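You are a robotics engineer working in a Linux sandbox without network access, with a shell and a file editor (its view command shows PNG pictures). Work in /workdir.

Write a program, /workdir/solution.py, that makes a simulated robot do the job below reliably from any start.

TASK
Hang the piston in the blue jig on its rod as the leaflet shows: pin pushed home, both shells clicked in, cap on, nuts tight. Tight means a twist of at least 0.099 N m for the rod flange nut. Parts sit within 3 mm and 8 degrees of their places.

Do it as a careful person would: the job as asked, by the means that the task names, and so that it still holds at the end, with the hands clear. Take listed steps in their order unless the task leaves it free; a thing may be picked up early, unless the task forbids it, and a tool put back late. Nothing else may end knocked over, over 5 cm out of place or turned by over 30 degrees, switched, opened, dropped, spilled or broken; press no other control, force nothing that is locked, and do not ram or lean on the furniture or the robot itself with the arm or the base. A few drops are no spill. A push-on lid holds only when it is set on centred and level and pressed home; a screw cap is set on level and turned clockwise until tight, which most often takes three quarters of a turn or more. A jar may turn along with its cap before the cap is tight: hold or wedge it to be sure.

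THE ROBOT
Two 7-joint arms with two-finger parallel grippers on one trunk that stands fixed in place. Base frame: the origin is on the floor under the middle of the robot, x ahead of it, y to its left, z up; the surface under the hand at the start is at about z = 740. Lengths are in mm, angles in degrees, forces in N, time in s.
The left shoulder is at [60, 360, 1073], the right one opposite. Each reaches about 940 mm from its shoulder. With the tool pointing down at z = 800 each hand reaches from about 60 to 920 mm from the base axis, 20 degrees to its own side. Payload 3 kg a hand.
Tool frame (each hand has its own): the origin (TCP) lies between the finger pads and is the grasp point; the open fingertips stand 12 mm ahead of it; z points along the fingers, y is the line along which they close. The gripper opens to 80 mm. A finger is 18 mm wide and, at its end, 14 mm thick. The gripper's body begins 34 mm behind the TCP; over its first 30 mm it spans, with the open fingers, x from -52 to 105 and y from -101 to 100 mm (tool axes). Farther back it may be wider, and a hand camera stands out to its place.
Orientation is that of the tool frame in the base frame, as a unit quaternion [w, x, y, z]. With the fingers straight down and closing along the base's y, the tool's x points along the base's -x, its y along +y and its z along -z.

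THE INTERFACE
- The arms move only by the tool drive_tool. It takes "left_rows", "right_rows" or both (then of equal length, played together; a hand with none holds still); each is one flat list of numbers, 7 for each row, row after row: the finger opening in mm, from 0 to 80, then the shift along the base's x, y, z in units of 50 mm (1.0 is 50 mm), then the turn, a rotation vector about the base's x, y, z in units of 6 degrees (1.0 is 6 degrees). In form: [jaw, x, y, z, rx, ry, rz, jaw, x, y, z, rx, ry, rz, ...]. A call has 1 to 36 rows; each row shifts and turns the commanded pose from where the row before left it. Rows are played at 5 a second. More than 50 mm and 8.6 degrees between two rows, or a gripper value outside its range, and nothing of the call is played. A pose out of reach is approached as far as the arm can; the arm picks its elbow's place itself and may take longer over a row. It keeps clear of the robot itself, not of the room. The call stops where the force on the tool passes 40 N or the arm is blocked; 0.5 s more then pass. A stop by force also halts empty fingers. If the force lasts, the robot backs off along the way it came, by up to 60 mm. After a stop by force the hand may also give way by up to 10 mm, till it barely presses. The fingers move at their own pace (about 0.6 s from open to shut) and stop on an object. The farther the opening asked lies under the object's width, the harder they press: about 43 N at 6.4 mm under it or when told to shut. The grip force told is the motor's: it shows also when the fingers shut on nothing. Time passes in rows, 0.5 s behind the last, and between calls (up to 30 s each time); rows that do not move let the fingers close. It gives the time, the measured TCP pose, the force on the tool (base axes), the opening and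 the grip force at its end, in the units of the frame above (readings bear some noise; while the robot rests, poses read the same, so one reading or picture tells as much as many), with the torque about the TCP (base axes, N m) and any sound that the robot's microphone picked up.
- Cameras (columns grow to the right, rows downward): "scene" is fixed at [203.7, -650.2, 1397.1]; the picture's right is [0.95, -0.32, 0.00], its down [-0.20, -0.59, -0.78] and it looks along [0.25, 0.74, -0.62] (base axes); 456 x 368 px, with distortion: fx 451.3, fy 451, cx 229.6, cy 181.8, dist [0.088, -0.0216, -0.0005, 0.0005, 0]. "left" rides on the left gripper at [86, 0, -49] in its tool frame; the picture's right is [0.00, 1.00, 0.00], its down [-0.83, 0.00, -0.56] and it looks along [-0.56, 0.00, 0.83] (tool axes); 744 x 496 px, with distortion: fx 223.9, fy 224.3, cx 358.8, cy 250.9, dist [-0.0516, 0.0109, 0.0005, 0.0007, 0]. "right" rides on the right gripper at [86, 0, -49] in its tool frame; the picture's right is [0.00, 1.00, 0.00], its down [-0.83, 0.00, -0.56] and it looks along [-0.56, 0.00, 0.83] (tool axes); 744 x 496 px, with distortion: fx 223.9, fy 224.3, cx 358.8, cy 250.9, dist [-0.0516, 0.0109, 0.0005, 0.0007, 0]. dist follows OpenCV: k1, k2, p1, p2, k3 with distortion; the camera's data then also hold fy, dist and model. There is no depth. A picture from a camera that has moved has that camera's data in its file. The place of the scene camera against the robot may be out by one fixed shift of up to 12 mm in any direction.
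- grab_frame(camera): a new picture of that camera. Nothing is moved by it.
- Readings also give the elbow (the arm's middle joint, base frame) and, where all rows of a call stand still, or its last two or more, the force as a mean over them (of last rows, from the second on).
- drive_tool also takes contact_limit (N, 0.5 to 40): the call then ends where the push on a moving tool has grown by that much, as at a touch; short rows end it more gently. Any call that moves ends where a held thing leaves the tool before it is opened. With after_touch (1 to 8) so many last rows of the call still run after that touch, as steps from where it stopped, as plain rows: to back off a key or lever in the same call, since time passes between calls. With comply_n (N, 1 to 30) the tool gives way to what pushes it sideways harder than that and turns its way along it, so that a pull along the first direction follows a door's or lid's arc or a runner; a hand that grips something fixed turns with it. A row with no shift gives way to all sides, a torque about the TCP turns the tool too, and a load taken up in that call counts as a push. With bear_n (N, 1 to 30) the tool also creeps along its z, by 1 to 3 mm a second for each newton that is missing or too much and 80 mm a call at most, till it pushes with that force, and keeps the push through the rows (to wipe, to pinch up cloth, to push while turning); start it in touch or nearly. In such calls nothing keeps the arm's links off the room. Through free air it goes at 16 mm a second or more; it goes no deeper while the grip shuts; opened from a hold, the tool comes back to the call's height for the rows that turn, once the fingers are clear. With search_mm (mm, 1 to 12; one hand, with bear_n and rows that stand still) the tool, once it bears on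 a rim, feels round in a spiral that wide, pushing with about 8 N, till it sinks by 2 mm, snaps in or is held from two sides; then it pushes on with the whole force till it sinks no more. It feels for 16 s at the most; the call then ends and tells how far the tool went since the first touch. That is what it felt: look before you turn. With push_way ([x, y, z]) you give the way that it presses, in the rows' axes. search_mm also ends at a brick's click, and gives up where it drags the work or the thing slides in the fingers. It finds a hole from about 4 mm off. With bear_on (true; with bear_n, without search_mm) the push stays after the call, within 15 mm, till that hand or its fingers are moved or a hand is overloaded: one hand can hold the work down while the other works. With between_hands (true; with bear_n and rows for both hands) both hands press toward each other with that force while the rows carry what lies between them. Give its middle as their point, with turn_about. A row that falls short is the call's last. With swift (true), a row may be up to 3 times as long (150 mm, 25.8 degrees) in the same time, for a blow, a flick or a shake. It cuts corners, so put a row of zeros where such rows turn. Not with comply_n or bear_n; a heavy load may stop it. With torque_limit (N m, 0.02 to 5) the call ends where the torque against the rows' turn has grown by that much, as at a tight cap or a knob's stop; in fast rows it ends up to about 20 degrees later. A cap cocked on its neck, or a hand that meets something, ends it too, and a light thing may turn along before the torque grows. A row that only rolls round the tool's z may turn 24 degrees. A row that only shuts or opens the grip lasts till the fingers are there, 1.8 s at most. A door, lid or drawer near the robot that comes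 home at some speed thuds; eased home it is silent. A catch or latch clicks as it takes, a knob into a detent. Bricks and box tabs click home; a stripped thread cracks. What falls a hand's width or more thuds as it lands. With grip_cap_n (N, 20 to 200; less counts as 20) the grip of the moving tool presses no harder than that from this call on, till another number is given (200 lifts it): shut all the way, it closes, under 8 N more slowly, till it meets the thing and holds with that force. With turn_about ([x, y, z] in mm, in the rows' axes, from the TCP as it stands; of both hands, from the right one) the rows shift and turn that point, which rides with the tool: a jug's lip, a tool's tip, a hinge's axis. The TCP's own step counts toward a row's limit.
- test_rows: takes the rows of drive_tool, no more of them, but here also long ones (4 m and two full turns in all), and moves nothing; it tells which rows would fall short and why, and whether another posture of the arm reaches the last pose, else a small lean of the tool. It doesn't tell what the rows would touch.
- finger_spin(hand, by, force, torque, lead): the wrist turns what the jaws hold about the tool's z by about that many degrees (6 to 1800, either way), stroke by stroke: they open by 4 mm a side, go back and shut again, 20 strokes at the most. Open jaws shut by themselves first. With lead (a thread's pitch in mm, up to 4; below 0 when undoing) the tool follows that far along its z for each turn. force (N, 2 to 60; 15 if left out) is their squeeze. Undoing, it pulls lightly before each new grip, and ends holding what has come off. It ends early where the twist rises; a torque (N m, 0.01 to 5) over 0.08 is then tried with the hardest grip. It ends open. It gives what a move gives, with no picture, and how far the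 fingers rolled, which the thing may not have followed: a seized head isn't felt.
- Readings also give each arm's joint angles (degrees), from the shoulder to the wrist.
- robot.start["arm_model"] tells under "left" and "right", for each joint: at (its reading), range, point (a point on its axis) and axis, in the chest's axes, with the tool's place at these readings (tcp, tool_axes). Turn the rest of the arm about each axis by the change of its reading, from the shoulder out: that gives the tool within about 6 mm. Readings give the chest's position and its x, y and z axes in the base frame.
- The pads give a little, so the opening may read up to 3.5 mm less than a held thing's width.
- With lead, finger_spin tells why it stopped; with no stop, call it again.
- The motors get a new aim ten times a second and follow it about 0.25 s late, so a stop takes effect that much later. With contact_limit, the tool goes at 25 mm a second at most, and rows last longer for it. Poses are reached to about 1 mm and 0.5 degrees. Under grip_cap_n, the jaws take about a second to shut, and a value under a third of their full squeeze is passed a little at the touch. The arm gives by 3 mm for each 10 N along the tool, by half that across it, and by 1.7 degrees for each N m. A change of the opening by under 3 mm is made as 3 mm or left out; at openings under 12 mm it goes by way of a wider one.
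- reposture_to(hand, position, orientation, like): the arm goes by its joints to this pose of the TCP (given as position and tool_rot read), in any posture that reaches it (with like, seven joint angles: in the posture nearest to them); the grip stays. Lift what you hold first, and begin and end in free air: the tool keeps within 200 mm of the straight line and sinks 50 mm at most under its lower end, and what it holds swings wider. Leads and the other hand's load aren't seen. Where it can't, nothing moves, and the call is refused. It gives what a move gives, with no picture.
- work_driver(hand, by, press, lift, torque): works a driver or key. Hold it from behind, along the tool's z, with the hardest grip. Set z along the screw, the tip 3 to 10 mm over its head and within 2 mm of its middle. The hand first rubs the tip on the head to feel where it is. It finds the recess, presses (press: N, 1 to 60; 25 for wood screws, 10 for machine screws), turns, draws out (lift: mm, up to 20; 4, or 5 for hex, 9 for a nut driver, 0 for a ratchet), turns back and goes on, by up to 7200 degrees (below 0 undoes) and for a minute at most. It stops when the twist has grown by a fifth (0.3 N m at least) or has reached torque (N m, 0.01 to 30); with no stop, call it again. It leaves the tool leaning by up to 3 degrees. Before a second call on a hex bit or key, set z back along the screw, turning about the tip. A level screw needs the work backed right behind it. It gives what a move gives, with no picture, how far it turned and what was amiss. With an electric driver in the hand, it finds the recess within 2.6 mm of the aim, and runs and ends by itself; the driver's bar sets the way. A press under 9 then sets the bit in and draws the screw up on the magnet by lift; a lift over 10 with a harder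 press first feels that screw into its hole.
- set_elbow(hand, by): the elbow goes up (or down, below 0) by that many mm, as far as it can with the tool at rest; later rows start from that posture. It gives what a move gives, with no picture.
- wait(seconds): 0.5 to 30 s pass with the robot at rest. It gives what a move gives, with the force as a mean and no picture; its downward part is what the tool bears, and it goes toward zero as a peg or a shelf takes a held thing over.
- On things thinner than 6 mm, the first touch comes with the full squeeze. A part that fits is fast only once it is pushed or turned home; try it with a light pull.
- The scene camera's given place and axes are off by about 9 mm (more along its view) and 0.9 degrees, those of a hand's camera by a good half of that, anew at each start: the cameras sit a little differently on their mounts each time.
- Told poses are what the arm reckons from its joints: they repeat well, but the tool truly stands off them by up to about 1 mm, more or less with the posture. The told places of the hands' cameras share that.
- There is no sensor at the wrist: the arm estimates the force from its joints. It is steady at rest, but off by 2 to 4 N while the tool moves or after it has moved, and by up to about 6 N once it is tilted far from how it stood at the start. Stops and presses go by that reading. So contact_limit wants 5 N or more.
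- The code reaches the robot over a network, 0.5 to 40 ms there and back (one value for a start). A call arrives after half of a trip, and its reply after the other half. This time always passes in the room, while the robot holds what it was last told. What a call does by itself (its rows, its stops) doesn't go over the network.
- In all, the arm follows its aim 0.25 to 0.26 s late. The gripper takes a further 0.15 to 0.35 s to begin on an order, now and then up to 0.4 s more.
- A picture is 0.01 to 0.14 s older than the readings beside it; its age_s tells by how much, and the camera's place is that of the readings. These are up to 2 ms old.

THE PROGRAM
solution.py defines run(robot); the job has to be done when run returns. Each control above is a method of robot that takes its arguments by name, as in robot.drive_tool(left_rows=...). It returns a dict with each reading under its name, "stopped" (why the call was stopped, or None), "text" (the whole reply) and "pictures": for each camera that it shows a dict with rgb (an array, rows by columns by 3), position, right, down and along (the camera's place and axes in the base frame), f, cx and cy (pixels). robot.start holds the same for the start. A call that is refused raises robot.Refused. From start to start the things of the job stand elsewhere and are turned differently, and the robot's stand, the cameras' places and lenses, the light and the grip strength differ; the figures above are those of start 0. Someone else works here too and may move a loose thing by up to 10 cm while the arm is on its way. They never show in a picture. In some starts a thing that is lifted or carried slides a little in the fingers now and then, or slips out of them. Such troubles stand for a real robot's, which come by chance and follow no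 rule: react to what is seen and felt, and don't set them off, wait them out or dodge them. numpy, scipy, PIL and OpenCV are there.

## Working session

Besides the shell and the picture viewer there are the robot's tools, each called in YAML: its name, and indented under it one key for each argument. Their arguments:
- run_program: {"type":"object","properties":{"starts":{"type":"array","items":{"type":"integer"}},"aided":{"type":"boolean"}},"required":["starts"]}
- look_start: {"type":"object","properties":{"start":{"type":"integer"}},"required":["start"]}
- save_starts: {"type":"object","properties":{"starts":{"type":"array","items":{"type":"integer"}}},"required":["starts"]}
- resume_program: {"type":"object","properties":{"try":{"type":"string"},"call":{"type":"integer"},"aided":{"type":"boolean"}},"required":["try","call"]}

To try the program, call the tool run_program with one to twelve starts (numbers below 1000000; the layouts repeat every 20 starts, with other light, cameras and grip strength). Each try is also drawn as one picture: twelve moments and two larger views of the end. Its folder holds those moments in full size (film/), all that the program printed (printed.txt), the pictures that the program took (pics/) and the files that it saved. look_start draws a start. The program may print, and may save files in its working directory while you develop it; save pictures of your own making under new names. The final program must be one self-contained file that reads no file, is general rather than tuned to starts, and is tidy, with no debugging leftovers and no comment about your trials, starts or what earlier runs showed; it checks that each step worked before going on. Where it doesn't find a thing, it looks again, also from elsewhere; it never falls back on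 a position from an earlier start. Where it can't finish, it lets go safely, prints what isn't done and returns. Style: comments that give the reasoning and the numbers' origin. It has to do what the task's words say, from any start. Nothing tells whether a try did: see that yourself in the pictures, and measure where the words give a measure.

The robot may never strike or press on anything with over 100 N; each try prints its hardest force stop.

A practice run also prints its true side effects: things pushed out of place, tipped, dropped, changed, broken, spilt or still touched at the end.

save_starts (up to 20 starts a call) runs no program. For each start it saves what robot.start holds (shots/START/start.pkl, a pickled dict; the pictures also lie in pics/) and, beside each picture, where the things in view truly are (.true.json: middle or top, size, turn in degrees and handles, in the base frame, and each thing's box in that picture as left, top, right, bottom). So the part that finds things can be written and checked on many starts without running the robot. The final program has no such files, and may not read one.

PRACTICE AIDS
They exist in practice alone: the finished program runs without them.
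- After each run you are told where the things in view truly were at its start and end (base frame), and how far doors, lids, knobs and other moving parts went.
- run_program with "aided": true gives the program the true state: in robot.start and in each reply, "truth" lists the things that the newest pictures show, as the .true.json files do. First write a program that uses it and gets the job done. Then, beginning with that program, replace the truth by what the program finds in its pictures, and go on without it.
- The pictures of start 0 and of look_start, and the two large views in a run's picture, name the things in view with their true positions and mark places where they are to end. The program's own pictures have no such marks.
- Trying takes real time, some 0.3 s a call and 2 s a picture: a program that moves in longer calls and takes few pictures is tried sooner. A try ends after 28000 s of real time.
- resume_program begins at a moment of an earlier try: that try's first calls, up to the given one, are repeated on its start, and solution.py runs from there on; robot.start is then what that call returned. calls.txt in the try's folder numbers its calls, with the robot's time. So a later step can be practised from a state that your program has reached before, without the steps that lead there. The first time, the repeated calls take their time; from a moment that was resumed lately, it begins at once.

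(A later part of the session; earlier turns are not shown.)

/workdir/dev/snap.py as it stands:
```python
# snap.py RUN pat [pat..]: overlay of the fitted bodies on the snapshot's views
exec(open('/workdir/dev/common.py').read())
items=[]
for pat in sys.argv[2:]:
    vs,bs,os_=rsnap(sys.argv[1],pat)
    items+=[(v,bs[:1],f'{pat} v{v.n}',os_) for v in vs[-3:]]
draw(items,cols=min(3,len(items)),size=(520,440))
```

```bash
cd /workdir && cat src/h_hands.py
```

```text
# ---------------------------------------------------------------------------------------------
# Both arms among the things: getting about, looking, picking up and putting down
# ---------------------------------------------------------------------------------------------

UP = np.array([0, 0, STAND_OFF])
MARGIN = 18.0       # room kept on long moves, whose exact way is the robot's own choice
CEILING = 1220.0    # at this height the hand is over everything, with whatever it holds

# The jaws may come at a hemmed-in part askew (degrees) and off centre (mm): as they close, they
# push it straight and into their middle.
SQUARE_ON = [(0, 0)]
ANY_WAY = list(product((0, -15, 15, -30, 30), (0, -14, 14, -28, 28)))

Option = namedtuple("Option", "cost arm index tool opened posture")
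# What is still to pay from each way of lying; and, for each arm, from each grip by fitting the
# part or by putting it down. `ready` tells of a pose on the bench whether that is the goal.
Route = namedtuple("Route", "to_go finals after ready")


def with_camera_at(point, yaw, tilt):
    """The tool pose that puts the camera there, looking `tilt` more steeply than 56 degrees."""
    return pose(point) @ rz(yaw) @ ry(tilt) @ DOWN @ shift(-86, 0, 49)


def raised(T, z):
    return shift(0, 0, max(z - T[2, 3], 0)) @ T


def room_asked(clearance):
    """The room asked of a short move: 8 mm, or nearly what there is at its ends."""
    return np.clip(clearance - 1, 0, 8)


class Hands:
    def __init__(self, robot, scene):
        readings, self.sounds = dict(robot.start), []
        self.arms = [Arm(robot, side, readings, self.sounds) for side in ("left", "right")]
        self.scene = scene
        self.chosen, self.failed = None, []     # options that led to a setback are shunned

    # ----- choosing among tool poses -----

    def either(self, costs=0):
        """The same costs for both arms."""
        return dict.fromkeys(self.arms, costs)

    def postures(self, chain, room, tools, way):
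        """For each pose, a posture with room for the wrist, also backing off, and its strain."""
        easiest, reached = chain.reach(tools)
        postures, strain = easiest.copy(), np.full(len(tools), np.inf)
        # Another angle of the last joint swings the wrist round the tool, out of something's way.
        for swing in (0, 25, -25, 50, -50):
            i = np.flatnonzero(np.isfinite(reached) & np.isinf(strain))
            if len(i):
                back = tools[i] @ shift(0, 0, -STAND_OFF)
                q, free = chain.inverse(tools[i], easiest[i] + swing * np.eye(7)[6],
                                        15 * bool(swing), ease=False, joints=6)
                behind, backs = chain.inverse(back, q, 8, ease=False)
                above, rises = chain.inverse(pose(UP) @ back, behind, 8, ease=False)
                leaves = chain.inverse(pose(way * (1, 1, 0) + UP) @ tools[i], q, 8, ease=False)[1]
                free &= backs & rises & leaves & (chain.strain(q)[0] < UTMOST)
                for posture in (q, behind, above):
                    free &= room.for_balls(*chain.balls(posture)) > 10
                cost = (2 * chain.strain(q)[0] + chain.strain(above)[0]) / 3 + abs(swing) / 20
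                postures[i], strain[i] = q, np.where(free, cost, np.inf)
        return postures, strain

    def efforts(self, arms, room, tools, shut, opened, way=UP):
        """For each arm, how hard it is to work at each pose (inf: impossible), and the postures.

        The hand needs room there, back along its z, along `way`, and up from the ends of both.
        """
        shut, opened = (np.broadcast_to(x, len(tools)) for x in (shut, opened))
        clear = np.where(hand_height(tools, opened) - room.floor >= TIGHTEST, FAR, 0)
        back = tools @ shift(0, 0, -STAND_OFF)
        tests = [(tools, STAND_OFF), (pose(way / 2) @ tools, 0)] + [
            (shift(0, 0, h) @ end, 0) for end in (pose(way) @ tools, back)
            for h in (0, 30, 60, 100, 150)]
        for poses, swept in tests:
            i = np.flatnonzero(clear >= TIGHTEST)
            clear[i] = np.minimum(clear[i], room.for_hand(poses[i], shut[i], opened[i], swept))
        result = {}
        for arm in arms:
            cost, postures = np.full(len(tools), np.inf), np.zeros((len(tools), 7))
            # Far over on the other side an arm would meet the parked one.
            i = np.flatnonzero((clear >= TIGHTEST) & (arm.sign * tools[:, 1, 3] > -230))
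            if len(i):
                postures[i], strain = self.postures(arm.chain, room, tools[i], way)
                cost[i] = strain + 5 * np.exp(-clear[i] / 5)
            for failure in self.failed:
                if failure.arm is arm:
                    cost += [3 * (np.max(gap(T, failure.tool)) < 10) for T in tools]
            result[arm] = cost, postures
        return result

    def easiest(self, room, tools, costs, shut, opened, way=UP):
        """The cheapest option, or None. `costs` has each pose's own cost for each arm."""
        shut, opened = (np.broadcast_to(x, len(tools)) for x in (shut, opened))
        costs = {arm: np.broadcast_to(cost, len(tools)) + 0.4 * arm.parked
                 for arm, cost in costs.items()}
        untried, best = np.min(list(costs.values()), 0), None
        untried[hand_height(tools, opened) - room.floor < TIGHTEST] = np.inf
        while untried.min() + 1 < (best.cost if best else np.inf):
            i = np.flatnonzero(untried < untried.min() + 2)
            untried[i] = np.inf
            for arm, (effort, postures) in self.efforts(costs, room, tools[i], shut[i], opened[i],
                                                        way).items():
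                total = effort + costs[arm][i]
                k = total.argmin()
                if total[k] < (best.cost if best else np.inf):
                    best = Option(total[k], arm, i[k], tools[i[k]], opened[i[k]], postures[k])
        return best

    def choose(self, purpose, *arguments):
        self.chosen = self.easiest(*arguments)
        if self.chosen is None:
            raise Setback(f"there is no room to {purpose}")
        return self.chosen

    # ----- getting about -----

    def rings(self, start, end):
        """Ways round the jig between two points, each by three more."""
        centre, line = self.scene.beside_jig(0, 0), np.linspace(start, end, 11)
        out, back = unit((line[[2, 8]] - centre) * (1, 1, 0))
        return [np.c_[(centre + radius * np.array([out, side * unit(out + back), back]))[:, :2],
                      line[::5, 2]] for radius in (120, 160, 200, 240) for side in (1, -1)]

    def hop(self, arm, goal, posture):
        """Go straight if the goal is near, else up, across by the joints, and down again."""
        room, start, chain = self.scene.room(), arm.aim, arm.chain
        levels = np.arange(min(start[2, 3], goal[2, 3], CEILING - 1), CEILING, 25)
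        ups, overs = (np.array([raised(T, z) for z in levels]) for T in (start, goal))
        q_ups, up = chain.inverse(ups, np.tile(arm.joints, (len(levels), 1)), 25, ease=False)
        q_overs, over = chain.inverse(overs, np.tile(posture, (len(levels), 1)), 25, ease=False)
        ends = arm.clearance(room, np.array([start, goal]))
        wrist = room.for_balls(*chain.balls(np.linspace(arm.joints, q_overs[0], 6)))
        if (np.abs(q_overs[0] - arm.joints).max() < 35 and wrist.min() > room_asked(wrist[0])
                and arm.clearance(room, between(start, goal)) > room_asked(ends)):
            arm.glide(goal)
            return True

        def hazard(way):
            k, vias = way
            corners = np.vstack([ups[k, :3, 3], *vias, overs[k, :3, 3]])
            points = np.vstack(np.linspace(corners[:-1], corners[1:], 5))
            return self.scene.risk(points) + (norm(np.diff(corners, axis=0)).sum()
                                              + 50 * k + 50 * len(vias)) / 15000

        ways = [(k, []) for k in np.flatnonzero(up & over)]
        if arm.part:    # is kept low where the bench ends, and rather taken round the jig than over
            ways += [(k, ring) for k, _ in ways[:8]
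                     for ring in self.rings(ups[k, :3, 3], overs[k, :3, 3])]
            ways.sort(key=hazard)
        for k, vias in ways:
            knots = np.linspace(q_ups[k], q_overs[k], len(vias))
            if len(vias):
                tools = chain.forward(knots)[0]
                tools[:, :3, 3] = vias
                if arm.clearance(room, np.array([ups[k], *tools, overs[k]])) < MARGIN:
                    continue
                knots, there = chain.inverse(tools, knots, 25, ease=False)
                if not there.all():
                    continue
            knots = [q_ups[k], *knots, q_overs[k]]
            stops = np.array(knots[:1] + [q for a, b in zip(knots, knots[1:])
                                          for q in chain.course(a, b)[1:]])
            q = np.vstack([spaced(a, b, 4) for a, b in zip(stops, stops[1:])])
            if (room.for_balls(*chain.balls(q)).min() > 10
                    and arm.clearance(room, chain.forward(q)[0]) > MARGIN):
                if ups[k][2, 3] > start[2, 3]:
                    arm.glide(ups[k])
                    if np.abs(arm.joints - q_ups[k]).max() > 15:    # it picked another elbow
                        return self.hop(arm, goal, posture)
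                tools = [*chain.forward(stops)[0][1:-1], overs[k]]
                if not all(arm.swing(tool, q) for tool, q in zip(tools, stops[1:])):
                    # With its elbow swung far out the robot finds few ways by the joints.
                    arm.call("set_elbow", hand=arm.side, by=100)
                    return False
                if overs[k][2, 3] > goal[2, 3]:
                    arm.glide(goal)
                return True
        return False

    def travel(self, arm, goal, posture=None):
        """Bring the arm to a free pose; the other one makes way."""
        for other in self.arms:
            if other is not arm:
                self.park(other)
        self.move(arm, goal, posture)
        arm.parked = False

    def doorstep(self, arm, T, posture):
        """A pose and posture beside T from which the arm can rise over everything, or None."""
        room, chain = self.scene.room(), arm.chain
        steps = np.array([shift(x, y, z) @ T for r in (70, 140) for z in (0, 40)
                          for x, y in circle(r, n=8)])
        tops = np.array([raised(step, room.floor + OVER_ALL) for step in steps])
        q, there = chain.inverse(steps, np.tile(posture, (len(steps), 1)), 25, ease=False)
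        q_tops, rises = chain.inverse(tops, q, 25, ease=False)
        least = room_asked(arm.clearance(room, T[None]))
        for k in np.argsort(chain.strain(q)[0] + chain.strain(q_tops)[0]):
            tools = np.vstack([between(T, steps[k]), between(steps[k], tops[k], 25)])
            if (there[k] and rises[k] and arm.clearance(room, tools) > least
                    and room.for_balls(*chain.balls(np.linspace(posture, q[k], 6))).min() > 8):
                return steps[k], q[k]
        return None

    def move(self, arm, goal, posture=None):
        """Hop there; else by way of a pose in the open, with a step aside at either end."""
        arm.parked = False
        if posture is None:
            posture = arm.chain.reach(goal[None])[0][0]
        if self.hop(arm, goal, posture):
            return
        neutral = shift(420, arm.sign * 200, 1080) @ DOWN
        in_the_open = neutral, arm.chain.reach(neutral[None])[0][0]
        if not self.hop(arm, *in_the_open) and (out := self.doorstep(arm, arm.aim, arm.joints)):
            arm.glide(out[0])
            self.hop(arm, *in_the_open)
        if not self.hop(arm, goal, posture):
            door = self.doorstep(arm, goal, posture)
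            if not (door and self.hop(arm, *door)):
                raise Setback(f"there is no clear way for the {arm.side} arm")
            arm.glide(goal)

    def spread(self, arm, opening):
        """Set the jaws of an empty hand; from higher up, if they would meet something here."""
        room, (shut, opened) = self.scene.room(), sorted((arm.width, opening))
        for _ in range(3):
            tool = arm.aim[None]
            if room.for_hand(tool, shut, opened)[0] <= room_asked(arm.clearance(room, tool)):
                arm.glide(pose(UP / 2) @ arm.aim)
        arm.set_jaw(opening)

    def park(self, arm):
        if not arm.parked:
            self.move(arm, shift(300, arm.sign * 660, 990) @ DOWN)
            arm.parked = True

    # ----- looking -----

    def inspect(self, arm, near, posture, point):
        """Come to the pose by way of two that see the point from beside and from straight above.

        Returns the pictures from these poses, as far as there is room for them.
        """
        room, stops = self.scene.room(), []
        camera = near @ inv(arm.tool_in_camera)
        sides = [pose(point) @ rz(a) @ pose(-point) for a in (40, -40, 25, -25)]
        overs = [pose((point - camera[:3, 3]) * (share, share, 0)) for share in (1, 0.7)]
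        slanted = angle(camera[:3, 3] - point, UP) > 25 and angle(camera[:3, 2], -UP) < 42
        for moves in [sides] + [overs] * (slanted and not arm.part):
            tools = np.array([shift(0, 0, h) @ move @ near for h in (10, 35, 70) for move in moves])
            q, there = arm.chain.inverse(tools, np.tile(posture, (len(tools), 1)), 25, ease=False)
            there &= room.for_balls(*arm.chain.balls(q)) > 10
            # With joints near their ends, or an elbow nearly straight, the arm would fall short.
            there &= (arm.chain.strain(q)[0] < UTMOST) & (q[:, 3] > 40)
            stops += islice((stop for stop in zip(tools[there], q[there]) if arm.clearance(
                room, between(pose(4 * UP) @ stop[0], stop[0], 25)) > 10), 1)
        views = []
        for stop in (*stops, (near, posture)):
            self.travel(arm, *stop)
            views.append(arm.look())
        return views

    def survey(self):
        """Pictures of the whole work place, five with each hand, from over the tallest things."""
        views, room = [], self.scene.room()
        for arm, dy in zip(self.arms, (0, -60)):    # more of the parts lie to the right
            self.spread(arm, 80)
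            for x, y, z, yaw, tilt in ((-110, 50, 280, 0, 20), (-110, 200, 280, 0, 20),
                                       (20, 210, 280, -60, 20), (20, 70, 290, -110, 25),
                                       (-20, 110, 280, -30, 0)):
                point = self.scene.beside_jig(x, arm.sign * y + dy, z)
                tool = with_camera_at(point, arm.sign * yaw, tilt)
                # A far pose is drawn in till the arm can rise from it with its elbow still bent.
                tools = np.array([shift(-back, 0, 0) @ tool for back in range(0, 300, 20)])
                postures, strain = arm.chain.reach(pose(2 * UP) @ tools)
                free = np.isfinite(strain) & (room.for_hand(tools, 80, 80) > 5)
< truncated lines 283-327 >
...   for body in part.hunches:
                point = apply(body.T, part.solid.middle)
                if len(points) < 3 and all(norm(point - other) > 50 for other in points):
                    points.append(point)
                    look(point, 60, body)
        part.body = finds[max(finds)]
        if part.lost_over_seat and part.seat.hides:
            part.body = part.seat.landings(part)[0]
        if part.body is None:
            scene.decoys.clear()
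            raise Setback(f"the {part.name} was not found")

    def confirm(self, part, views):
        """Find the part again in near pictures; someone may have moved it by up to 100 mm."""
        body, locate = part.body, partial(self.scene.locate, part, views, part.middle)
        if not locate((25, 25)) and locate((130, 130)) < SURE:
            part.body = body
            self.scene.disbelieve(part)
            raise Setback(f"the {part.name} is no longer where it was seen")

    def check_grip(self, arm, views):
        """Fit the held part anew, and tell whether it is seen to hang in a way that the pads allow.

        Only a clearly better fit shows that it slid between them.
        """
        part = arm.part
        body, screens = part.body, self.scene.bodies(part.body)
        loose = Body(body.solid, body.T, SLID, pivot=body.pivot, held=True)
        slides = [(x, 0, z, 0, 0, 0) for r in (3.5, 7) for x, z in arc(r, 0, 135, 4)]
        swings = [(0, 0, 0, 0, a, 0) for a in (10, 20)]
        slid = refit(loose, views, screens, slides + swings, rounds=3)
        stayed = refit(body, views, screens)
        if slid.score > max(stayed.score + (0.15 if slid.score > SURE else 0.25), DOUBTFUL):
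            part.body = slid
        elif stayed.score > DOUBTFUL:
            part.body = stayed
        if part.kind is CAP_KIND:
            body, part.body = part.body, right_way_up(part.body, views, screens)
            if part.body is not body:
                raise Setback("the cap is held the other way up")
        return max(slid.score, stayed.score) > 0.8 * DOUBTFUL     # the fingers hide much of it

    # ----- picking up and putting down -----

    def best_grip(self, part, T, route, ways=SQUARE_ON, stay=None, room=None):
        """The cheapest way to take the part from the pose T; better still near the pose `stay`."""
        kind, room = part.kind, room or self.scene.room(part.body)
        itself = Room(-np.inf, [Body(part.solid, T)])
        skin = apply(T, part.solid.skin[::3])
        onward = {arm: np.minimum(route.finals[arm], route.after) for arm in self.arms}
        usable = np.isfinite(np.min(list(onward.values()), 0)) & kind.off_bench(
            shift(0, 0, -room.floor) @ T, kind.slack)
        choices = []
        for k, (askew, off) in product(np.flatnonzero(usable), ways):
            square = T @ kind.grips[k]
            tool = pose(square[:3, 3], rz(askew) @ square) @ shift(0, off, 0)
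            opened = kind.width[k] + kind.slack[k] + 2 * abs(off) + abs(askew) / 3
            extra = 0
            if askew or off:
                pushed = apply(tool @ inv(square), skin)
                # A shell's thin end would be pushed aside, or stay askew between the pads.
                if (kind is SHELL_KIND and kind.final[k] or opened > 80
                        or itself.for_hand(tool[None], opened, opened, STAND_OFF)[0] < 3
                        or room.tree.query(pushed, distance_upper_bound=3)[0].min() < 3):
                    continue
                extra = 3 + (abs(askew) + abs(off)) / 8
            choices.append((k, tool, opened, MOVE + kind.cost[k] + extra))
        if not choices:
            return None
        index, tools, opened, cost = map(np.array, zip(*choices))
        costs = {arm: cost + onward[arm][index] for arm in self.arms}
        if stay:
            costs[stay.arm] -= [1.5 * (np.max(gap(tool, stay.tool)) < 14) for tool in tools]
        option = self.easiest(room, tools, costs, kind.width[index], opened)
        return option and option._replace(index=index[option.index])

    def approach(self, part, route):
        """Stand off the part, ready to grip it, if there is room; near pictures may change that."""
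        if self.best_grip(part, part.body.T, route, ANY_WAY) is None:
            self.confirm(part, self.look_around(part.middle))
        before = None
        for _ in range(4):
            option = self.chosen = self.best_grip(part, part.body.T, route, ANY_WAY, before)
            if option is None:
                return None
            self.spread(option.arm, option.opened)
            if before and before.arm is option.arm and np.max(gap(option.tool, before.tool)) < 15:
                return option
            before, stand_off = option, option.tool @ shift(0, 0, -STAND_OFF)
            self.confirm(part, self.inspect(option.arm, stand_off, option.posture, part.middle))
        if part.body.score < SURE:
            self.scene.disbelieve(part)
        raise Setback(f"the pictures of the {part.name} disagree")

    def drag(self, part, route):
        """Draw a part that cannot be gripped along the bench, under one open fingertip."""
        T, room = part.body.T, self.scene.room(part.body)
        skin = apply(T, part.solid.skin)
        # The finger has to bear over what the part stands on, or that would only rock.
        plan = (skin @ part.body.frame)[:, :2]
        foot = plan[skin[:, 2] < skin[:, 2].min() + 1]
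        top = skin[((plan > foot.min(0) - 2) & (plan < foot.max(0) + 2)).all(1)]
        top, points = top[top[:, 2] > top[:, 2].max() - 1], []
        while len(top):
            patch = norm(top - top[0]) < 16
            points.append(top[patch].mean(0))
            top = top[~patch]
        # A leaning finger bears with the lower edge of its tip, whose middle is 47 mm off the TCP.
        tools = np.array([pose(point) @ rz(yaw) @ ry(180 + lean)
                          @ shift(7 * np.sign(lean), side, -12.2 - 0.03 * abs(lean))
                          for point in points for yaw in range(0, 360, 20)
                          for lean in (0, -18, 18, 35) for side in (-47, 47)])
        costs = np.repeat(norm(np.array(points) - part.middle) / 20, len(tools) // len(points))
        least = min(room.tree.query(skin)[0].min(), 3) - 0.5

        def hardship(way):
            then, end = self.best_grip(part, pose(way) @ T, route), part.middle + way
            if then:
                return then.cost + norm(way) / 30
            return 300 + 200 * sum(norm(end - p) < 40 for p in part.hemmed_in) - room.tree.query(
                end + UP)[0]

        ways = [way for length in (60, 110) for way in np.c_[circle(length, n=16), np.zeros(16)]
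                if self.scene.to_edge(part.middle + way) > 42
                and room.tree.query(skin + spaced(0 * way, way, 6)[:, None])[0].min() > least]
        for way in sorted(ways, key=hardship):
            option = self.easiest(room, tools, self.either(costs), 80, 80, way)
            if option:
                break
        else:
            raise Setback(f"there is no room to take the {part.name}")
        self.chosen, arm, before = option, option.arm, part.middle
        part.hemmed_in.append(before)
        self.spread(arm, 80)
        stand_off = option.tool @ shift(0, 0, -STAND_OFF)
        self.confirm(part, self.inspect(arm, stand_off, option.posture, before))
        if norm(part.middle - before) < 6:
            goal = pose(part.middle - before) @ option.tool
            arm.way_out = stand_off
            # The arm gives by 3 mm for 10 N, so it is sent well under the part's top.
            if arm.creep(shift(0, 0, 3) @ goal) or arm.creep(shift(0, 0, -9) @ goal, step=1):
                part.lose(pose(way))
                arm.way_out = pose(way + UP) @ goal
                arm.line(pose(way) @ arm.aim, 5, bear_n=5, push_way=[0, 0, -1])
            arm.withdraw()

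    def pick(self, part, option):
        arm, width = option.arm, part.kind.width[option.index]
        arm.way_out = option.tool @ shift(0, 0, -STAND_OFF)
        arm.glide(arm.way_out)
        arm.creep(option.tool)
        # Should this grip fail, the part has to be found afresh.
        doubtful, part.body.score = part.body.score < DOUBTFUL + 0.03, 0.0
        if gap(arm.tool, option.tool)[0] > 3:
            raise Setback(f"the fingers met something on their way to the {part.name}")
        arm.set_jaw(0)
        # The pads give, so the opening may read up to 3.5 mm less than the part's width.
        if not max(width - 4, 0.4) < arm.width < width + 2.5:
            if doubtful and arm.width < 1:
                self.scene.disbelieve(part)
            arm.set_jaw(option.opened)
            raise Setback(f"the fingers missed the {part.name}")
        # The closing pads have centred and squared the part; the rest of the miss stays.
        grip = part.kind.grips[option.index]
        miss = inv(arm.tool) @ part.body.T @ grip
        held = shift(miss[0, 3], 0, miss[2, 3]) @ ry(turn_of(miss)[1]) @ inv(grip)
        # How high and how level it lay is known better than where it lay along the pads.
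        level = ry(np.degrees(np.arctan2(arm.tool[2, 0], arm.tool[2, 2])))
        prior = HELD if part.body.prior[2] < 1 else SLID
        part.body = Body(part.solid, held, prior, level, grip[:3, 3], held=True)
        arm.part, arm.grip, arm.held_width = part, grip, arm.width
        arm.way_out = pose(UP) @ arm.aim
        arm.withdraw()

    def spots(self, part, near):
        """Free places on the bench, the roomy and near ones first."""
        grid = np.array([self.scene.beside_jig(x, y) for x in range(-170, 111, 20)
                         for y in range(-290, 216, 20)])
        points = self.scene.room().points
        free = cKDTree(points[:, :2]).query(grid[:, :2])[0]
        free -= part.solid.radius
        cost = norm((grid - near)[:, :2]) / 150 + 4 * np.exp(-free / 35)
        cost[free < 15] = np.inf
        while np.isfinite(cost.min()):
            spot = grid[cost.argmin()]
            cost[norm(grid - spot) < 55] = np.inf
            yield spot

    def peril(self, arm, room, goal, posture):
        """About the risk of carrying the held part there, as low as the turning hand allows."""
        tools = arm.chain.forward(np.linspace(arm.joints, posture, 9))[0]
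        tools[:, :3, 3] = np.linspace(arm.aim[:3, 3], goal[:3, 3], 9)
        for _ in range(5):
            if arm.clearance(room, tools) > MARGIN:
                break
            tools[:, 2, 3] += 40
        return self.scene.risk(tools[:, :3, 3])

    def plan_drop(self, arm, route):
        """Where and how to let the held part go, so that it can be taken well from there."""
        part, room, best = arm.part, self.scene.room(), None
        opened = arm.width + LET_GO
        ways = [(route.to_go[k] + cost, T @ twin, rest, height)
                for k, rest in enumerate(part.kind.rests) for T, height, cost in rest.drops
                for twin in part.kind.twins]
        over_bench = hand_height(np.array([way[1] for way in ways]) @ inv(part.body.T), opened)
        # A part that has slid in the fingers may have to be let go a little over the bench.
        lifts = np.maximum(TIGHTEST + 0.1 - over_bench, 0)
        costs = np.array([way[0] for way in ways]) + 4 * np.maximum(lifts - 2, 0)
        for way in np.argsort(costs)[:4]:
            _, T, rest, height = ways[way]
            for count, spot in enumerate(islice(self.spots(part, arm.tool[:3, 3]), 10)):
                if best and best[0] < costs[way] + 4 + 0.7 * count:
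                    break
                places = np.array([pose(spot) @ rz(yaw) for yaw in range(0, 360, 20)])
                poses = places @ shift(0, 0, lifts[way]) @ T
                tools = poses @ inv(part.body.T)
                effort, postures = self.efforts([arm], room, tools, arm.width, opened)[arm]
                for k in np.flatnonzero(np.isfinite(effort)):
                    effort[k] += 25 * self.peril(arm, room, pose(UP) @ tools[k], postures[k])
                for k in np.argsort(effort)[:min(5, np.isfinite(effort).sum())]:
                    lies = places[k] @ rest.T
                    then = None if route.ready(lies) else self.best_grip(part, lies, route)
                    total = effort[k] + 0.3 * count + costs[way] - ways[way][0] + (
                        0 if route.ready(lies) else then.cost if then else 100)
                    if not best or total < best[0]:
                        option = Option(total, arm, k, tools[k], opened, postures[k])
                        best = total, option, poses[k], part.lying(lies, rest.prior), height
        if not best:
            raise Setback(f"there is no room to put the {part.name} down")
        return best[1:]

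    def put_down(self, arm):
        part = arm.part
        self.chosen, drop, lying, height = self.plan_drop(arm, part.route)
        self.travel(arm, pose(UP) @ self.chosen.tool, self.chosen.posture)
        self.check_grip(arm, [arm.look()])
        goal = drop @ inv(part.body.T)
        arm.way_out = pose(UP) @ goal
        arm.glide(pose(UP * 0.6) @ goal)
        # A part that is to stand on the bench is taken 4 mm on, slowly, till it is felt to.
        if not arm.creep(shift(0, 0, 0 if height else 4) @ goal) and not height:
            arm.creep(shift(0, 0, -4) @ goal, step=1)
        self.let_go(arm, lying)

    def let_go(self, arm, body):
        arm.part.body, arm.part = body, None
        arm.set_jaw(arm.width + LET_GO)
        arm.way_out = arm.aim @ shift(0, 0, -STAND_OFF)
        arm.withdraw()

    def fetch(self, part, route, done):
        """Shift and turn the part till `done` says so, or an arm holds it by a grip to fit it."""
        part.route = route
        for _ in range(8):
            if part.body is None:
                with self.scene.minding(part):
                    self.find(part)
            if done():
                return None
            option = self.approach(part, route)
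            if done():
                return None
            if option is None:
                self.drag(part, route)
                continue
            self.pick(part, option)
            if route.finals[option.arm][option.index] < route.after[option.index]:
                return option.arm
            self.put_down(option.arm)
        raise Setback(f"the {part.name} would not lie as it should")

    def lay_out(self, part, to_go, after, ready):
        """Shift and turn the part till `ready` holds of its pose on the bench."""
        never = self.either(np.full(len(after), np.inf))
        self.fetch(part, Route(to_go, never, after, ready), lambda: ready(part.body.T))

    def recover(self):
        """Get the hands free and empty, should a setback have left them otherwise."""
        for arm in self.arms:
            arm.withdraw()
            if arm.part:
                self.put_down(arm)
```

```bash
cd /workdir && cat src/i_job.py
```

```text
# ---------------------------------------------------------------------------------------------
# The job
# ---------------------------------------------------------------------------------------------

TRIES = 12          # for each step
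PITCH = 1.25        # of the studs' M8 thread
THREAD = 7.0        # a nut slips over the stud's end till it is this far over the cap
TORQUE = 0.125      # N m: a quarter over the 0.099 asked for, as the wrist's reading is rough
BIG_END = shift(0, 0, ROD_LENGTH)
HOLLOW = 11.2       # this deep in a shell, the corners of shut fingertips are 4 mm over it
# The pin is home 2 mm inside the boss. With the jaws 28 mm open, the edge of one finger's tip fits
# into the bore. In these poses (in the piston's frame) it is still 5 mm short of home.
PUSH_OPENING, PUSH_SHORT = 28, 5
PUSHES = np.array([shift(-PIN_LENGTH / 2 - PUSH_SHORT, 0, 0) @ ry(lean) @ TIP_EDGE
                   @ shift(0, side * (PUSH_OPENING / 2 + 6.5), 0)
                   for lean in (153, 148) for side in (1, -1)])
# The holes take a miss of about 0.6 mm. They are felt for on a golden spiral, out to 3.2 mm.
SPIRAL = np.vstack([arc(0.5 * np.sqrt(k), 137.5 * k, 0, 1) for k in range(1, 42)])


class Seat:
    """A part's place: its pose T in the frame of a host, and the way out of it from there.

    Along that way the part meets a rim at `rim` if it is off centre; it is fed in down to
    `stop`, and is in from `enough`. From the rim it is tried again at the shifts `tries`. Once
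    it is let go it lies in one of the poses `lies` (from its place), most likely the first. In a
    seat that `hides` it, it is hard to see but can be felt.
    """

    def __init__(self, host, T, rim, stop, enough, way=(0, 0, 1), tries=SPIRAL,
                 lies=(np.eye(4),), hides=False):
        self.host, self.T, self.rim, self.stop, self.enough = host, T, rim, stop, enough
        self.own_way, self.free = np.array(way, float), rim + 12
        self.lies, self.hides = lies, hides
        across = np.eye(3)[self.own_way == 0]
        self.tries = np.vstack([(0, 0), *tries]) @ across

    @property
    def way(self):
        return (self.host.T @ self.T)[:3, :3] @ self.own_way

    def at(self, distance):
        return pose(self.way * distance) @ self.host.T @ self.T

    def landings(self, part):
        return [Body(part.solid, self.at(0) @ T, SEATED, self.at(0)) for T in self.lies]

    def holds(self, part):
        if part.body is None or part.body.held:
            return False
        off = inv(self.at(0)) @ part.body.T
        out = off[:3, 3] @ self.own_way
        tilt = min(angle(off[:3, :3] @ twin[:3, :3] @ self.own_way, self.own_way)
                   for twin in part.kind.twins)
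        return norm(off[:3, 3] - out * self.own_way) < 4 and out < self.enough + 2 and tilt < 15


class Job:
    def __init__(self, robot):
        self.rod, self.cap = Part("rod", ROD_KIND), Part("cap", CAP_KIND)
        self.pin = Part("pin", PIN_KIND)
        self.copper = Part("copper shell", SHELL_KIND, copper=True)
        self.silver = Part("silver shell", SHELL_KIND, copper=False)
        self.nuts = [Part("first nut", NUT_KIND), Part("second nut", NUT_KIND)]
        # Large parts are looked for first, since their edges would mislead the search for small.
        self.scene = Scene([self.rod, self.cap, self.pin, self.copper, self.silver, *self.nuts])
        self.hands = Hands(robot, self.scene)
        self.rolled = dict.fromkeys(self.nuts, 0.0)     # how far each nut has been turned
        self.steps = [
            ("find the jig and the parts", self.look_over),
            ("move the parts that lie close to the jig", self.make_room),
            ("stand the rod in the piston", self.fit_rod),
            ("push the pin home", self.fit_pin),
            ("click the copper shell into the rod", self.fit_copper),
            ("click the silver shell into the cap", self.fit_silver),
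            ("put the cap on", self.fit_cap),
            ("tighten the first nut", partial(self.fit_nut, self.nuts[0], -STUD_Y)),
            ("turn the piston square again", self.square_up),
            ("tighten the second nut", partial(self.fit_nut, self.nuts[1], STUD_Y)),
            ("turn the piston square again", self.square_up),
            ("take the hands clear", self.stand_back),
        ]

    def run(self):
        for k, (_, step) in enumerate(self.steps):
            if not self.attempt(step):
                self.attempt(self.stand_back)
                print("Not done:", "; ".join(name for name, _ in self.steps[k:-1]) or "hands clear")
                return
        print("Done: pin home, both shells clicked in, cap on, both nuts tight.")

    def attempt(self, step, tries=None):
        hands = self.hands
        hands.chosen, hands.failed = None, []
        hands.sounds.clear()
        for _ in range(tries or TRIES):
            try:
                hands.recover()
                step()
                return True
            except Setback as setback:
                print(f"Setback: {setback}")
                if hands.chosen:
                    hands.failed.append(hands.chosen)
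        return False

    # ----- what all parts have in common -----

    def route_to(self, part, seat):
        """What it costs to reach the seat with each grip and arm, and so from each way of lying."""
        kind, finals, lowest = part.kind, {}, max(seat.stop, 0)
        i = np.flatnonzero(kind.final)
        efforts = self.hands.efforts(self.hands.arms, self.scene.room(part.body),
                                     seat.at(lowest) @ kind.grips[i], kind.width[i],
                                     kind.width[i] + LET_GO, seat.way * (seat.free - lowest))
        for arm, (effort, _) in efforts.items():
            costs = np.full(len(kind.grips), np.inf)
            costs[i] = effort
            finals[arm] = kind.any_twin(costs)
        to_go, after = kind.route(np.min(list(finals.values()), 0))
        if not np.isfinite(to_go).any():
            self.hands.failed.clear()
            raise Setback(f"there is no room to fit the {part.name}")
        return Route(to_go, finals, after, lambda T: False)

    def sight(self, host, views):
        """Fit the host anew, from the posture in which the hand will work on it."""
        loose, screens = host is self.cap.body, self.scene.bodies(host)
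        if host.solid is PISTON:    # little of it shows behind the hand, so the jig has to help
            jig, bore = self.scene.fixed["jig"], (0, 0, BORE_HEIGHT)
            both = Body(JIG.joined(PISTON, bore), jig.T, (1, 1, 0.3, 0.01, 0.01, 0.3))
            host.T = pose(apply(refit(both, views, self.scene.bodies(host, jig)).T, bore), host.T)
        found = refit(host, views, screens, NUDGES[:3] * loose)
        if found.score < SURE:      # between the posts the work can turn by 5 degrees either way
            nudges = [(0, 0, 0, 0, 0, a) for a in (5, 10)] + ASIDE * (host.solid is not PISTON)
            turned = refit(host, views, screens, nudges, rounds=2)
            if turned.score > min(found.score + 0.1, SURE):
                found = turned
        if found.score > DOUBTFUL:
            host.T = found.T
        elif loose:
            self.cap.lose()
            raise Setback("the cap is not where it was left")
        elif found.score < DOUBTFUL / 2:
            raise Setback("the work does not stand in the jig as it did")

    def bring(self, part, seat):
        """Bring the part into its seat. Returns the arm that holds it (None if it lay there)."""
        hands = self.hands
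        part.seat = seat
        if seat.holds(part):
            return None
        arm = hands.fetch(part, self.route_to(part, seat), lambda: seat.holds(part))
        if arm is None:
            return None
        twins, lowest = part.kind.twins, max(seat.stop, 0)
        option = hands.choose(f"fit the {part.name}", self.scene.room(),
                              seat.at(lowest) @ twins @ arm.grip, {arm: 0}, arm.width,
                              arm.width + LET_GO, seat.way * (seat.free - lowest))

        def tool_at(distance):
            return seat.at(distance) @ twins[option.index] @ inv(part.body.T)

        views = hands.inspect(arm, tool_at(seat.free), option.posture, seat.at(seat.rim)[:3, 3])
        if not hands.check_grip(arm, views):
            raise Setback(f"the {part.name} hangs askew in the fingers")
        self.sight(seat.host, views)
        arm.way_out = tool_at(seat.free)
        arm.glide(arm.way_out)
        sag = 0
        for aside in seat.tries @ seat.at(0)[:3, :3].T:
            arm.creep(pose(aside) @ tool_at(seat.rim + 3))
            # The arm stops 0.25 s late: slowly over the rim, lest the part turn in the fingers.
            if not arm.creep(pose(aside) @ tool_at(max(seat.rim - 9, seat.stop)), 6, step=0.7):
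                arm.creep(pose(aside) @ tool_at(seat.stop), step=2.5)
            out = (arm.tool[:3, 3] - tool_at(0)[:3, 3]) @ seat.way
            # A stop short of the rim shows that the part hangs that much lower in the fingers.
            sag = np.clip(out - seat.rim, sag, 2)
            if out < seat.enough + sag:
                return arm
        raise Setback(f"the {part.name} would not go in")

    def place(self, part, seat):
        """Bring the part into its seat and leave it there."""
        arm = self.bring(part, seat)
        if arm:
            self.hands.let_go(arm, seat.landings(part)[0])
        return arm

    def bear_on(self, purpose, host, tools, opening, way, without=None):
        """Bring an empty hand, seeing the host on the way, to `way` off one of these tool poses.

        The poses are in the host's frame. Returns the arm, that pose in the base frame, and the
        pictures.
        """
        option = self.hands.choose(purpose, self.scene.room(without), host.T @ np.array(tools),
                                   self.hands.either(), opening, opening, way)
        arm = option.arm
        self.hands.spread(arm, opening)
        views = self.hands.inspect(arm, pose(way) @ option.tool, option.posture, option.tool[:3, 3])
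        self.sight(host, views)
        goal = host.T @ tools[option.index]
        arm.way_out = pose(way) @ goal
        arm.glide(arm.way_out)
        return arm, goal, views

    # ----- the steps -----

    def look_over(self):
        scene, hands = self.scene, self.hands
        for arm in hands.arms:
            arm.glide(raised(arm.aim, scene.floor + 70))
            arm.set_jaw(80)
            arm.mount.T = mount_from_pads(arm.look())
        for arm, y in zip(hands.arms * 2, (80, -80, 280, -280)):
            hands.travel(arm, with_camera_at((520, y, 1170), 0, 20))
            if scene.find_jig(arm.look()):
                views = hands.survey()
                if scene.calibrate(views):
                    scene.take_stock(views)
                    return
        raise Setback("the jig was not found")

    def make_room(self):
        """Move the parts that the standing rod would hem in, or that bar the way to the pin."""
        scene, hands = self.scene, self.hands
        fixed, piston = list(scene.fixed.values()), scene.fixed["piston"]
        later = Room(scene.floor, [Body(ROD.joined(CAP, BIG_END[:3, 3]), piston.T), *fixed])

        def move(part):
            def ready(T):
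                room = Room(scene.floor, [Body(part.solid, T), *fixed])
                return hands.best_grip(part, T, route, ANY_WAY, room=later) and hands.easiest(
                    room, piston.T @ PUSHES, hands.either(), PUSH_OPENING, PUSH_OPENING,
                    np.array([-35, 0, 0]))

            finals = np.where(part.kind.final, 0, np.inf)
            to_go, after = part.kind.route(finals)
            route = Route(to_go, hands.either(finals), after, None)
            hands.lay_out(part, to_go, after, ready)

        for part in scene.loose:
            if part.body and part is not self.rod:
                # A part that stays where it is gets another chance when its turn comes.
                self.attempt(partial(move, part), tries=3)

    def fit_rod(self):
        # The small end comes to stand on the piston's floor, its bore 0.5 mm under the piston's.
        piston = self.scene.fixed["piston"]
        # Between the bosses it has only 0.4 mm of play either way, so the tries lie close.
        tries = [(side * x, 0) for x in np.arange(0.35, 4, 0.35) for side in (1, -1)]
        arm = self.place(self.rod, Seat(piston, shift(0, 0, -0.5), rim=29, stop=-4, enough=2.5,
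                                        tries=tries))
        rod = Body(ROD, piston.T, (1, 1, 0.3, 0.3, 0.3, 2), piston.T, BIG_END[:3, 3])
        screens = self.scene.bodies(self.rod.body)
        if arm and refit(rod, [arm.look()], screens, ASIDE, rounds=2).score < DOUBTFUL:
            self.rod.lose()
            raise Setback("the rod does not stand in the piston")
        self.scene.loose.remove(self.rod)
        self.scene.fixed["rod"] = rod

    def fit_pin(self):
        # The fingers can carry the pin to 21 mm from home, where it is well into the small end.
        piston = self.scene.fixed["piston"]
        seat = Seat(piston, np.eye(4), rim=58, stop=21, enough=25, way=(-1, 0, 0),
                    lies=[shift(-out, 0, 0) for out in (21, 28, 35, 42)])
        self.place(self.pin, seat)
        arm, goal, _ = self.bear_on("push the pin", piston, PUSHES, PUSH_OPENING, seat.way * 35,
                                    self.pin.body)
        for force in (12, 25):
            arm.creep(pose(-seat.way * (PUSH_SHORT + 6)) @ goal, force, step=2)
            left = (arm.tool[:3, 3] - goal[:3, 3]) @ seat.way + PUSH_SHORT
            if left < 1.5:
                break
        arm.withdraw()
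        if left > 2.5:
            raise Setback("the pin sticks")
        self.scene.loose.remove(self.pin)

    def press_tools(self, T):
        """Shut fingertips in a shell's hollow: upright, or tilted to pass under the studs."""
        tools = [DOWN @ shift(0, 0, -12.2)] + [
            shift(2, 0, 0) @ ry(-130) @ TIP_EDGE @ rz(camera) for camera in (0, 180)]
        return np.array([T @ shift(0, 0, -HOLLOW) @ rz(side) @ tool
                         for side in (0, 180) for tool in tools])

    def shell_seat(self, host, T, rim):
        # The shell is let go 7.3 mm high, with the fingertips 1 mm over the joint face.
        lies = [shift(x, 0, 1) @ rx(roll) for x in (0, 4, -4) for roll in (0, 22, -22, 45, -45)]
        return Seat(host, T, rim, stop=SHELL_OVERLAP + 1.8, enough=11.5, tries=circle(1.5, n=4),
                    lies=lies, hides=True)

    def clicked(self):
        return any("snap" in sound for sound in self.hands.sounds)

    def press(self, shell, seat, forces):
        arm, goal, views = self.bear_on(f"press the {shell.name}", seat.host,
                                        self.press_tools(seat.T), 0, UP, shell.body)
        # A shell that lies rolled or askew jams. So the fingertips, spread to cover both its ends,
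        # first feel whether one stands over the joint face; the pictures then tell which.
        arm.set_jaw(19)
        arm.creep(shift(0, 0, HOLLOW + 1) @ goal, 6, step=1.5)
        if arm.tool[2, 3] - goal[2, 3] > HOLLOW + 4:
            rolled = [body for body, T in zip(seat.landings(shell), seat.lies) if T[2, 2] < 1]
            screens = self.scene.bodies(shell.body)
            shell.body = max((settle(body, views, screens) for body in rolled),
                             key=lambda body: body.score)
        else:
            shell.body = seat.landings(shell)[0]
            arm.glide(shift(0, 0, HOLLOW + 6) @ goal)
            arm.set_jaw(0)
            for force in forces:
                if not self.clicked():
                    arm.creep(shift(0, 0, -22) @ goal, force, step=2)
        arm.withdraw()

    def line_up(self, shell, seat):
        """Shut the pads on the faces of the bore, which pushes back a shell that stands out."""
        tools = [seat.T @ twin @ grip.T for twin in HALF_TURN
                 for grip in grips((0, 18, -3), "x", [180, 210, 240, 255, 270], 7, 22)]
        arm, goal, _ = self.bear_on(f"line the {shell.name} up", seat.host, tools, 54, UP,
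                                    shell.body)
        if not arm.creep(goal):
            arm.set_jaw(0)
            arm.set_jaw(34)
        arm.withdraw()

    def click_in(self, shell, seat):
        if not self.clicked():
            self.place(shell, seat)
            self.press(shell, seat, (12, 22, 30))
        if not self.clicked():
            self.line_up(shell, seat)
            self.press(shell, seat, (12, 24, 30, 36))
        if not self.clicked():
            if seat.holds(shell):
                shell.lose()
            raise Setback(f"the {shell.name} did not click")
        self.scene.loose.remove(shell)

    def fit_copper(self):
        rod = self.scene.fixed["rod"]
        self.click_in(self.copper, self.shell_seat(rod, BIG_END, rim=STUD_LENGTH + 10))
        rod.solid = rod.solid.joined(SHELL, BIG_END[:3, 3])

    def fit_silver(self):
        cap, hands = self.cap, self.hands

        def ready(T):
            """The cap lies bore up on the bench, with room to lay the shell in and to press it."""
            if T[2, 2] > -0.995 or T[2, 3] > self.scene.floor + CAP_HEIGHT + 2:
                return False
            room = self.scene.room(cap.body, self.silver.body)
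            laying = shift(0, 0, SHELL_OVERLAP + 2) @ T @ rx(180) @ SHELL_KIND.grips[:4]
            options = [hands.easiest(room, tools, hands.either(), 0, 30)
                       for tools in (laying, self.press_tools(T @ rx(180)))]
            return all(option and option.cost < 4.5 for option in options)

        hands.lay_out(cap, *CAP_KIND.route(np.inf, home=BORE_UP), ready)
        self.click_in(self.silver, self.shell_seat(cap.body, rx(180), rim=SADDLE))
        cap.solid = cap.body.solid = CAP.joined(shell_solid(-1))

    def fit_cap(self):
        rod = self.scene.fixed["rod"]
        self.place(self.cap, Seat(rod, BIG_END, rim=STUD_LENGTH, stop=-4, enough=2.5))
        self.scene.loose.remove(self.cap)
        rod.solid = rod.solid.joined(self.cap.solid, BIG_END[:3, 3])

    def fit_nut(self, nut, y):
        rod = self.scene.fixed["rod"]
        T = BIG_END @ shift(0, y, CAP_HEIGHT)
        seat = Seat(rod, T, rim=STUD_LENGTH - CAP_HEIGHT, stop=3, enough=8.8,
                    lies=[shift(0, 0, z) for z in (THREAD, THREAD / 2, 0)], hides=True)
        tools = T @ NUT_KIND.grips[NUT_KIND.final]

        def height():
            """The tool's height over its last place: 1 mm more, to keep the tips off the cap."""
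            return shift(0, 0, max(THREAD - self.rolled[nut] * PITCH / 360, 1))

        arm = self.bring(nut, seat)
        if arm:
            self.rolled[nut], nut.body, arm.part = 0.0, seat.landings(nut)[0], None
        else:
            arm, goal, _ = self.bear_on("turn the nut", rod, height() @ tools, 24, UP / 2, nut.body)
            arm.creep(goal)
        # The tool does not follow the thread well by itself, so it is set lower between turns.
        for _ in range(8):
            stopped = arm.call("finger_spin", hand=arm.side, by=600, torque=TORQUE, lead=PITCH)
            self.rolled[nut] += arm.readings.pop("fingers rolled", 0)
            arm.aim, arm.jaw = arm.tool, arm.width
            gone = arm.width < 18       # the jaws end 8 mm wider than what they held
            if stopped or gone:
                break
            arm.creep(shift(0, 0, (rod.T @ height() @ tools[0] - arm.aim)[2, 3]) @ arm.aim)
        arm.set_jaw(24)
        arm.way_out = pose(UP) @ arm.aim
        arm.withdraw()
        if gone or not stopped:
            nut.lose()
        # A twist that rises before four fifths of the thread are run down is not the seat's.
        run_down = self.rolled[nut] * PITCH / 360 >= 0.8 * THREAD
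        if gone or "torque asked for" not in stopped or not run_down:
            raise Setback(f"the {nut.name} is not tight ({stopped[:80]})")
        self.scene.loose.remove(nut)
        rod.solid = rod.solid.joined(NUT, T[:3, 3])

    def square_up(self):
        """Tightening turns the work till the rod meets the posts. Flat pads turn it back."""
        rod, jig = self.scene.fixed["rod"], self.scene.fixed["jig"]
        tools = [BIG_END @ shift(0, 0, CAP_HEIGHT + 3) @ rz(side) @ DOWN for side in (90, -90)]
        arm, goal, _ = self.bear_on("turn the piston back", rod, tools, 40, UP)
        back = rz(-turn_of(inv(jig.T) @ rod.T)[2])
        goal = pose(goal[:3, 3], back @ goal)
        if arm.creep(goal):
            raise Setback("the fingers met the cap")
        arm.set_jaw(0)
        width = arm.width
        arm.set_jaw(40)
        arm.withdraw()
        if not 19 < width < 23.5:       # the cap is 22 mm thick
            raise Setback("the cap's back did not lie flat between the fingers")
        rod.T = rod.T @ back

    def stand_back(self):
        for arm in self.hands.arms:
            self.hands.park(arm)


def run(robot):
    Job(robot).run()
```

```bash
cd /workdir && ls runs/046_start87 | grep -i cap; ls runs/046_start88 | grep -i cap; python3 dev/snap.py 046_start87 067_refit_cap && cp dev/v.png dev/v1.png; python3 dev/snap.py 046_start88 055_refit_cap && cp dev/v.png dev/v2.png; cat dev/common.py
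```

```text
s013_loc_cap.pkl
s039_loc_cap.pkl
s042_loc_cap.pkl
s044_loc_cap.pkl
s045_refit_cap_held.pkl
s057_refit_cap.pkl
s060_refit_cap.pkl
s063_loc_cap.pkl
s064_refit_cap_held.pkl
s065_loc_cap.pkl
s067_refit_cap_held.pkl
s068_refit_cap_held.pkl
s070_loc_cap.pkl
s072_loc_cap.pkl
s073_refit_cap_held.pkl
s075_loc_cap.pkl
s077_refit_cap_held.pkl
s013_loc_cap.pkl
s036_loc_cap.pkl
s037_refit_cap_held.pkl
s044_refit_cap.pkl
s047_refit_cap.pkl
s050_loc_cap.pkl
s051_refit_cap_held.pkl
s053_loc_cap.pkl
s055_refit_cap_held.pkl
import sys,pickle,glob,json,time,os
G={}
def build(*extra):
    fs=sorted(glob.glob('/workdir/src/*.py'))
    return ''.join(open(f).read() for f in fs)
for f in sorted(glob.glob('/workdir/src/*.py')): exec(compile(open(f).read(),f,'exec'),globals())
np.set_printoptions(suppress=True,precision=2,linewidth=170)
def newmount(): return Body(None,np.eye(4),[6,6,6,.7,.7,.7])
def loadview(d,n,mounts):
    p=pickle.load(open(f'{d}/{n}.pkl','rb')); h=p['hand']; q=p['poses'][h+'_tool_rot']
    v=View(p,pose(p['poses'][h+'_position'],Rotation.from_quat([*q[1:],q[0]]).as_matrix()),p['poses'][h+'_width'],mounts[h]); v.n=n; v.raw=p['rgb']; return v
def truth(s):
    T={}
    for c in ['scene','right','left']:
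        for t in json.load(open(f'/workdir/shots/{s%20}/pics/000_{c}.true.json'))['things']: T.setdefault((t['name'],tuple(t['centre'])),t)
    return list(T.values())
def draw(items,cols=3,size=(500,400),out='/workdir/dev/v.png',gain=1.3,maxs=7):
    # items: (view, bodies[, title])
    ims=[]
    for it in items:
        v,bs=it[:2]
        uvs=[edge_points(b,v,list(bs)+list(it[3] if len(it)>3 else []),2.0)[1] for b in bs]
        uv=np.vstack([u for u in uvs]+[np.zeros((0,2))])
        if len(uv)==0: uv=np.array([[0,0],v.size])
        c=(uv.max(0)+uv.min(0))/2; s=min(maxs,(np.array(size)/((uv.max(0)-uv.min(0))*1.15+10)).min())
        M=np.array([[-s,0,size[0]/2+s*c[0]],[0,-s,size[1]/2+s*c[1]]])
        im=cv2.warpAffine(np.clip(v.rgb[:,:,::-1]*gain,0,255).astype(np.uint8),M,size,flags=cv2.INTER_CUBIC)
        for u,col in zip(uvs,[(0,255,0),(0,0,255),(255,255,0),(255,0,255),(0,255,255)]*5):
            for q in u@M[:,:2].T+M[:,2]: cv2.rectangle(im,(int(round(q[0])),int(round(q[1]))),(int(round(q[0]))+(s>3),int(round(q[1]))+(s>3)),col,-1)
        cv2.putText(im,str(it[2]) if len(it)>2 else str(getattr(v,'n','')),(4,14),0,0.5,(0,255,255)); ims.append(im)
    while len(ims)%cols: ims.append(ims[0]*0)
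    cv2.imwrite(out,np.vstack([np.hstack(ims[i:i+cols]) for i in range(0,len(ims),cols)]))
def rundir(r): return sorted(glob.glob(f'/workdir/runs/{r}*'))[0]
_M={}
def rview(r,n,mounts=None):
    d=rundir(r); p=pickle.load(open(f'{d}/v{n:03d}.pkl','rb'))
    pic=dict(p['pic']); pic['rgb']=cv2.imread(f'{d}/v{n:03d}.jpg')[:,:,::-1]
    if mounts is None: m=newmount(); m.T=p['mount'].copy()
    else: m=mounts[p['side']]
    v=View(pic,p['tool'],p['opening'],m); v.n=n; v.side=p['side']; v.truth=p['truth']; v.logged=p['mount']; return v
def unpack(t):
    name,T,held,prisms,lines,prior,frame,pivot=t
    b=Body(Solid(*[Prism(a,lo,hi,*loops,drawn=dr,floor=fl) for a,lo,hi,loops,dr,fl in prisms],lines=lines),T,prior,frame,pivot,held); b.name=name; return b
def rsnap(r,pat):
    f=sorted(glob.glob(f'{rundir(r)}/s{pat}*.pkl'))[0]; d=pickle.load(open(f,'rb'))
    return [rview(r,n) for n in d['views']],[unpack(t) for t in d['bodies']],[unpack(t) for t in d['others']]
```

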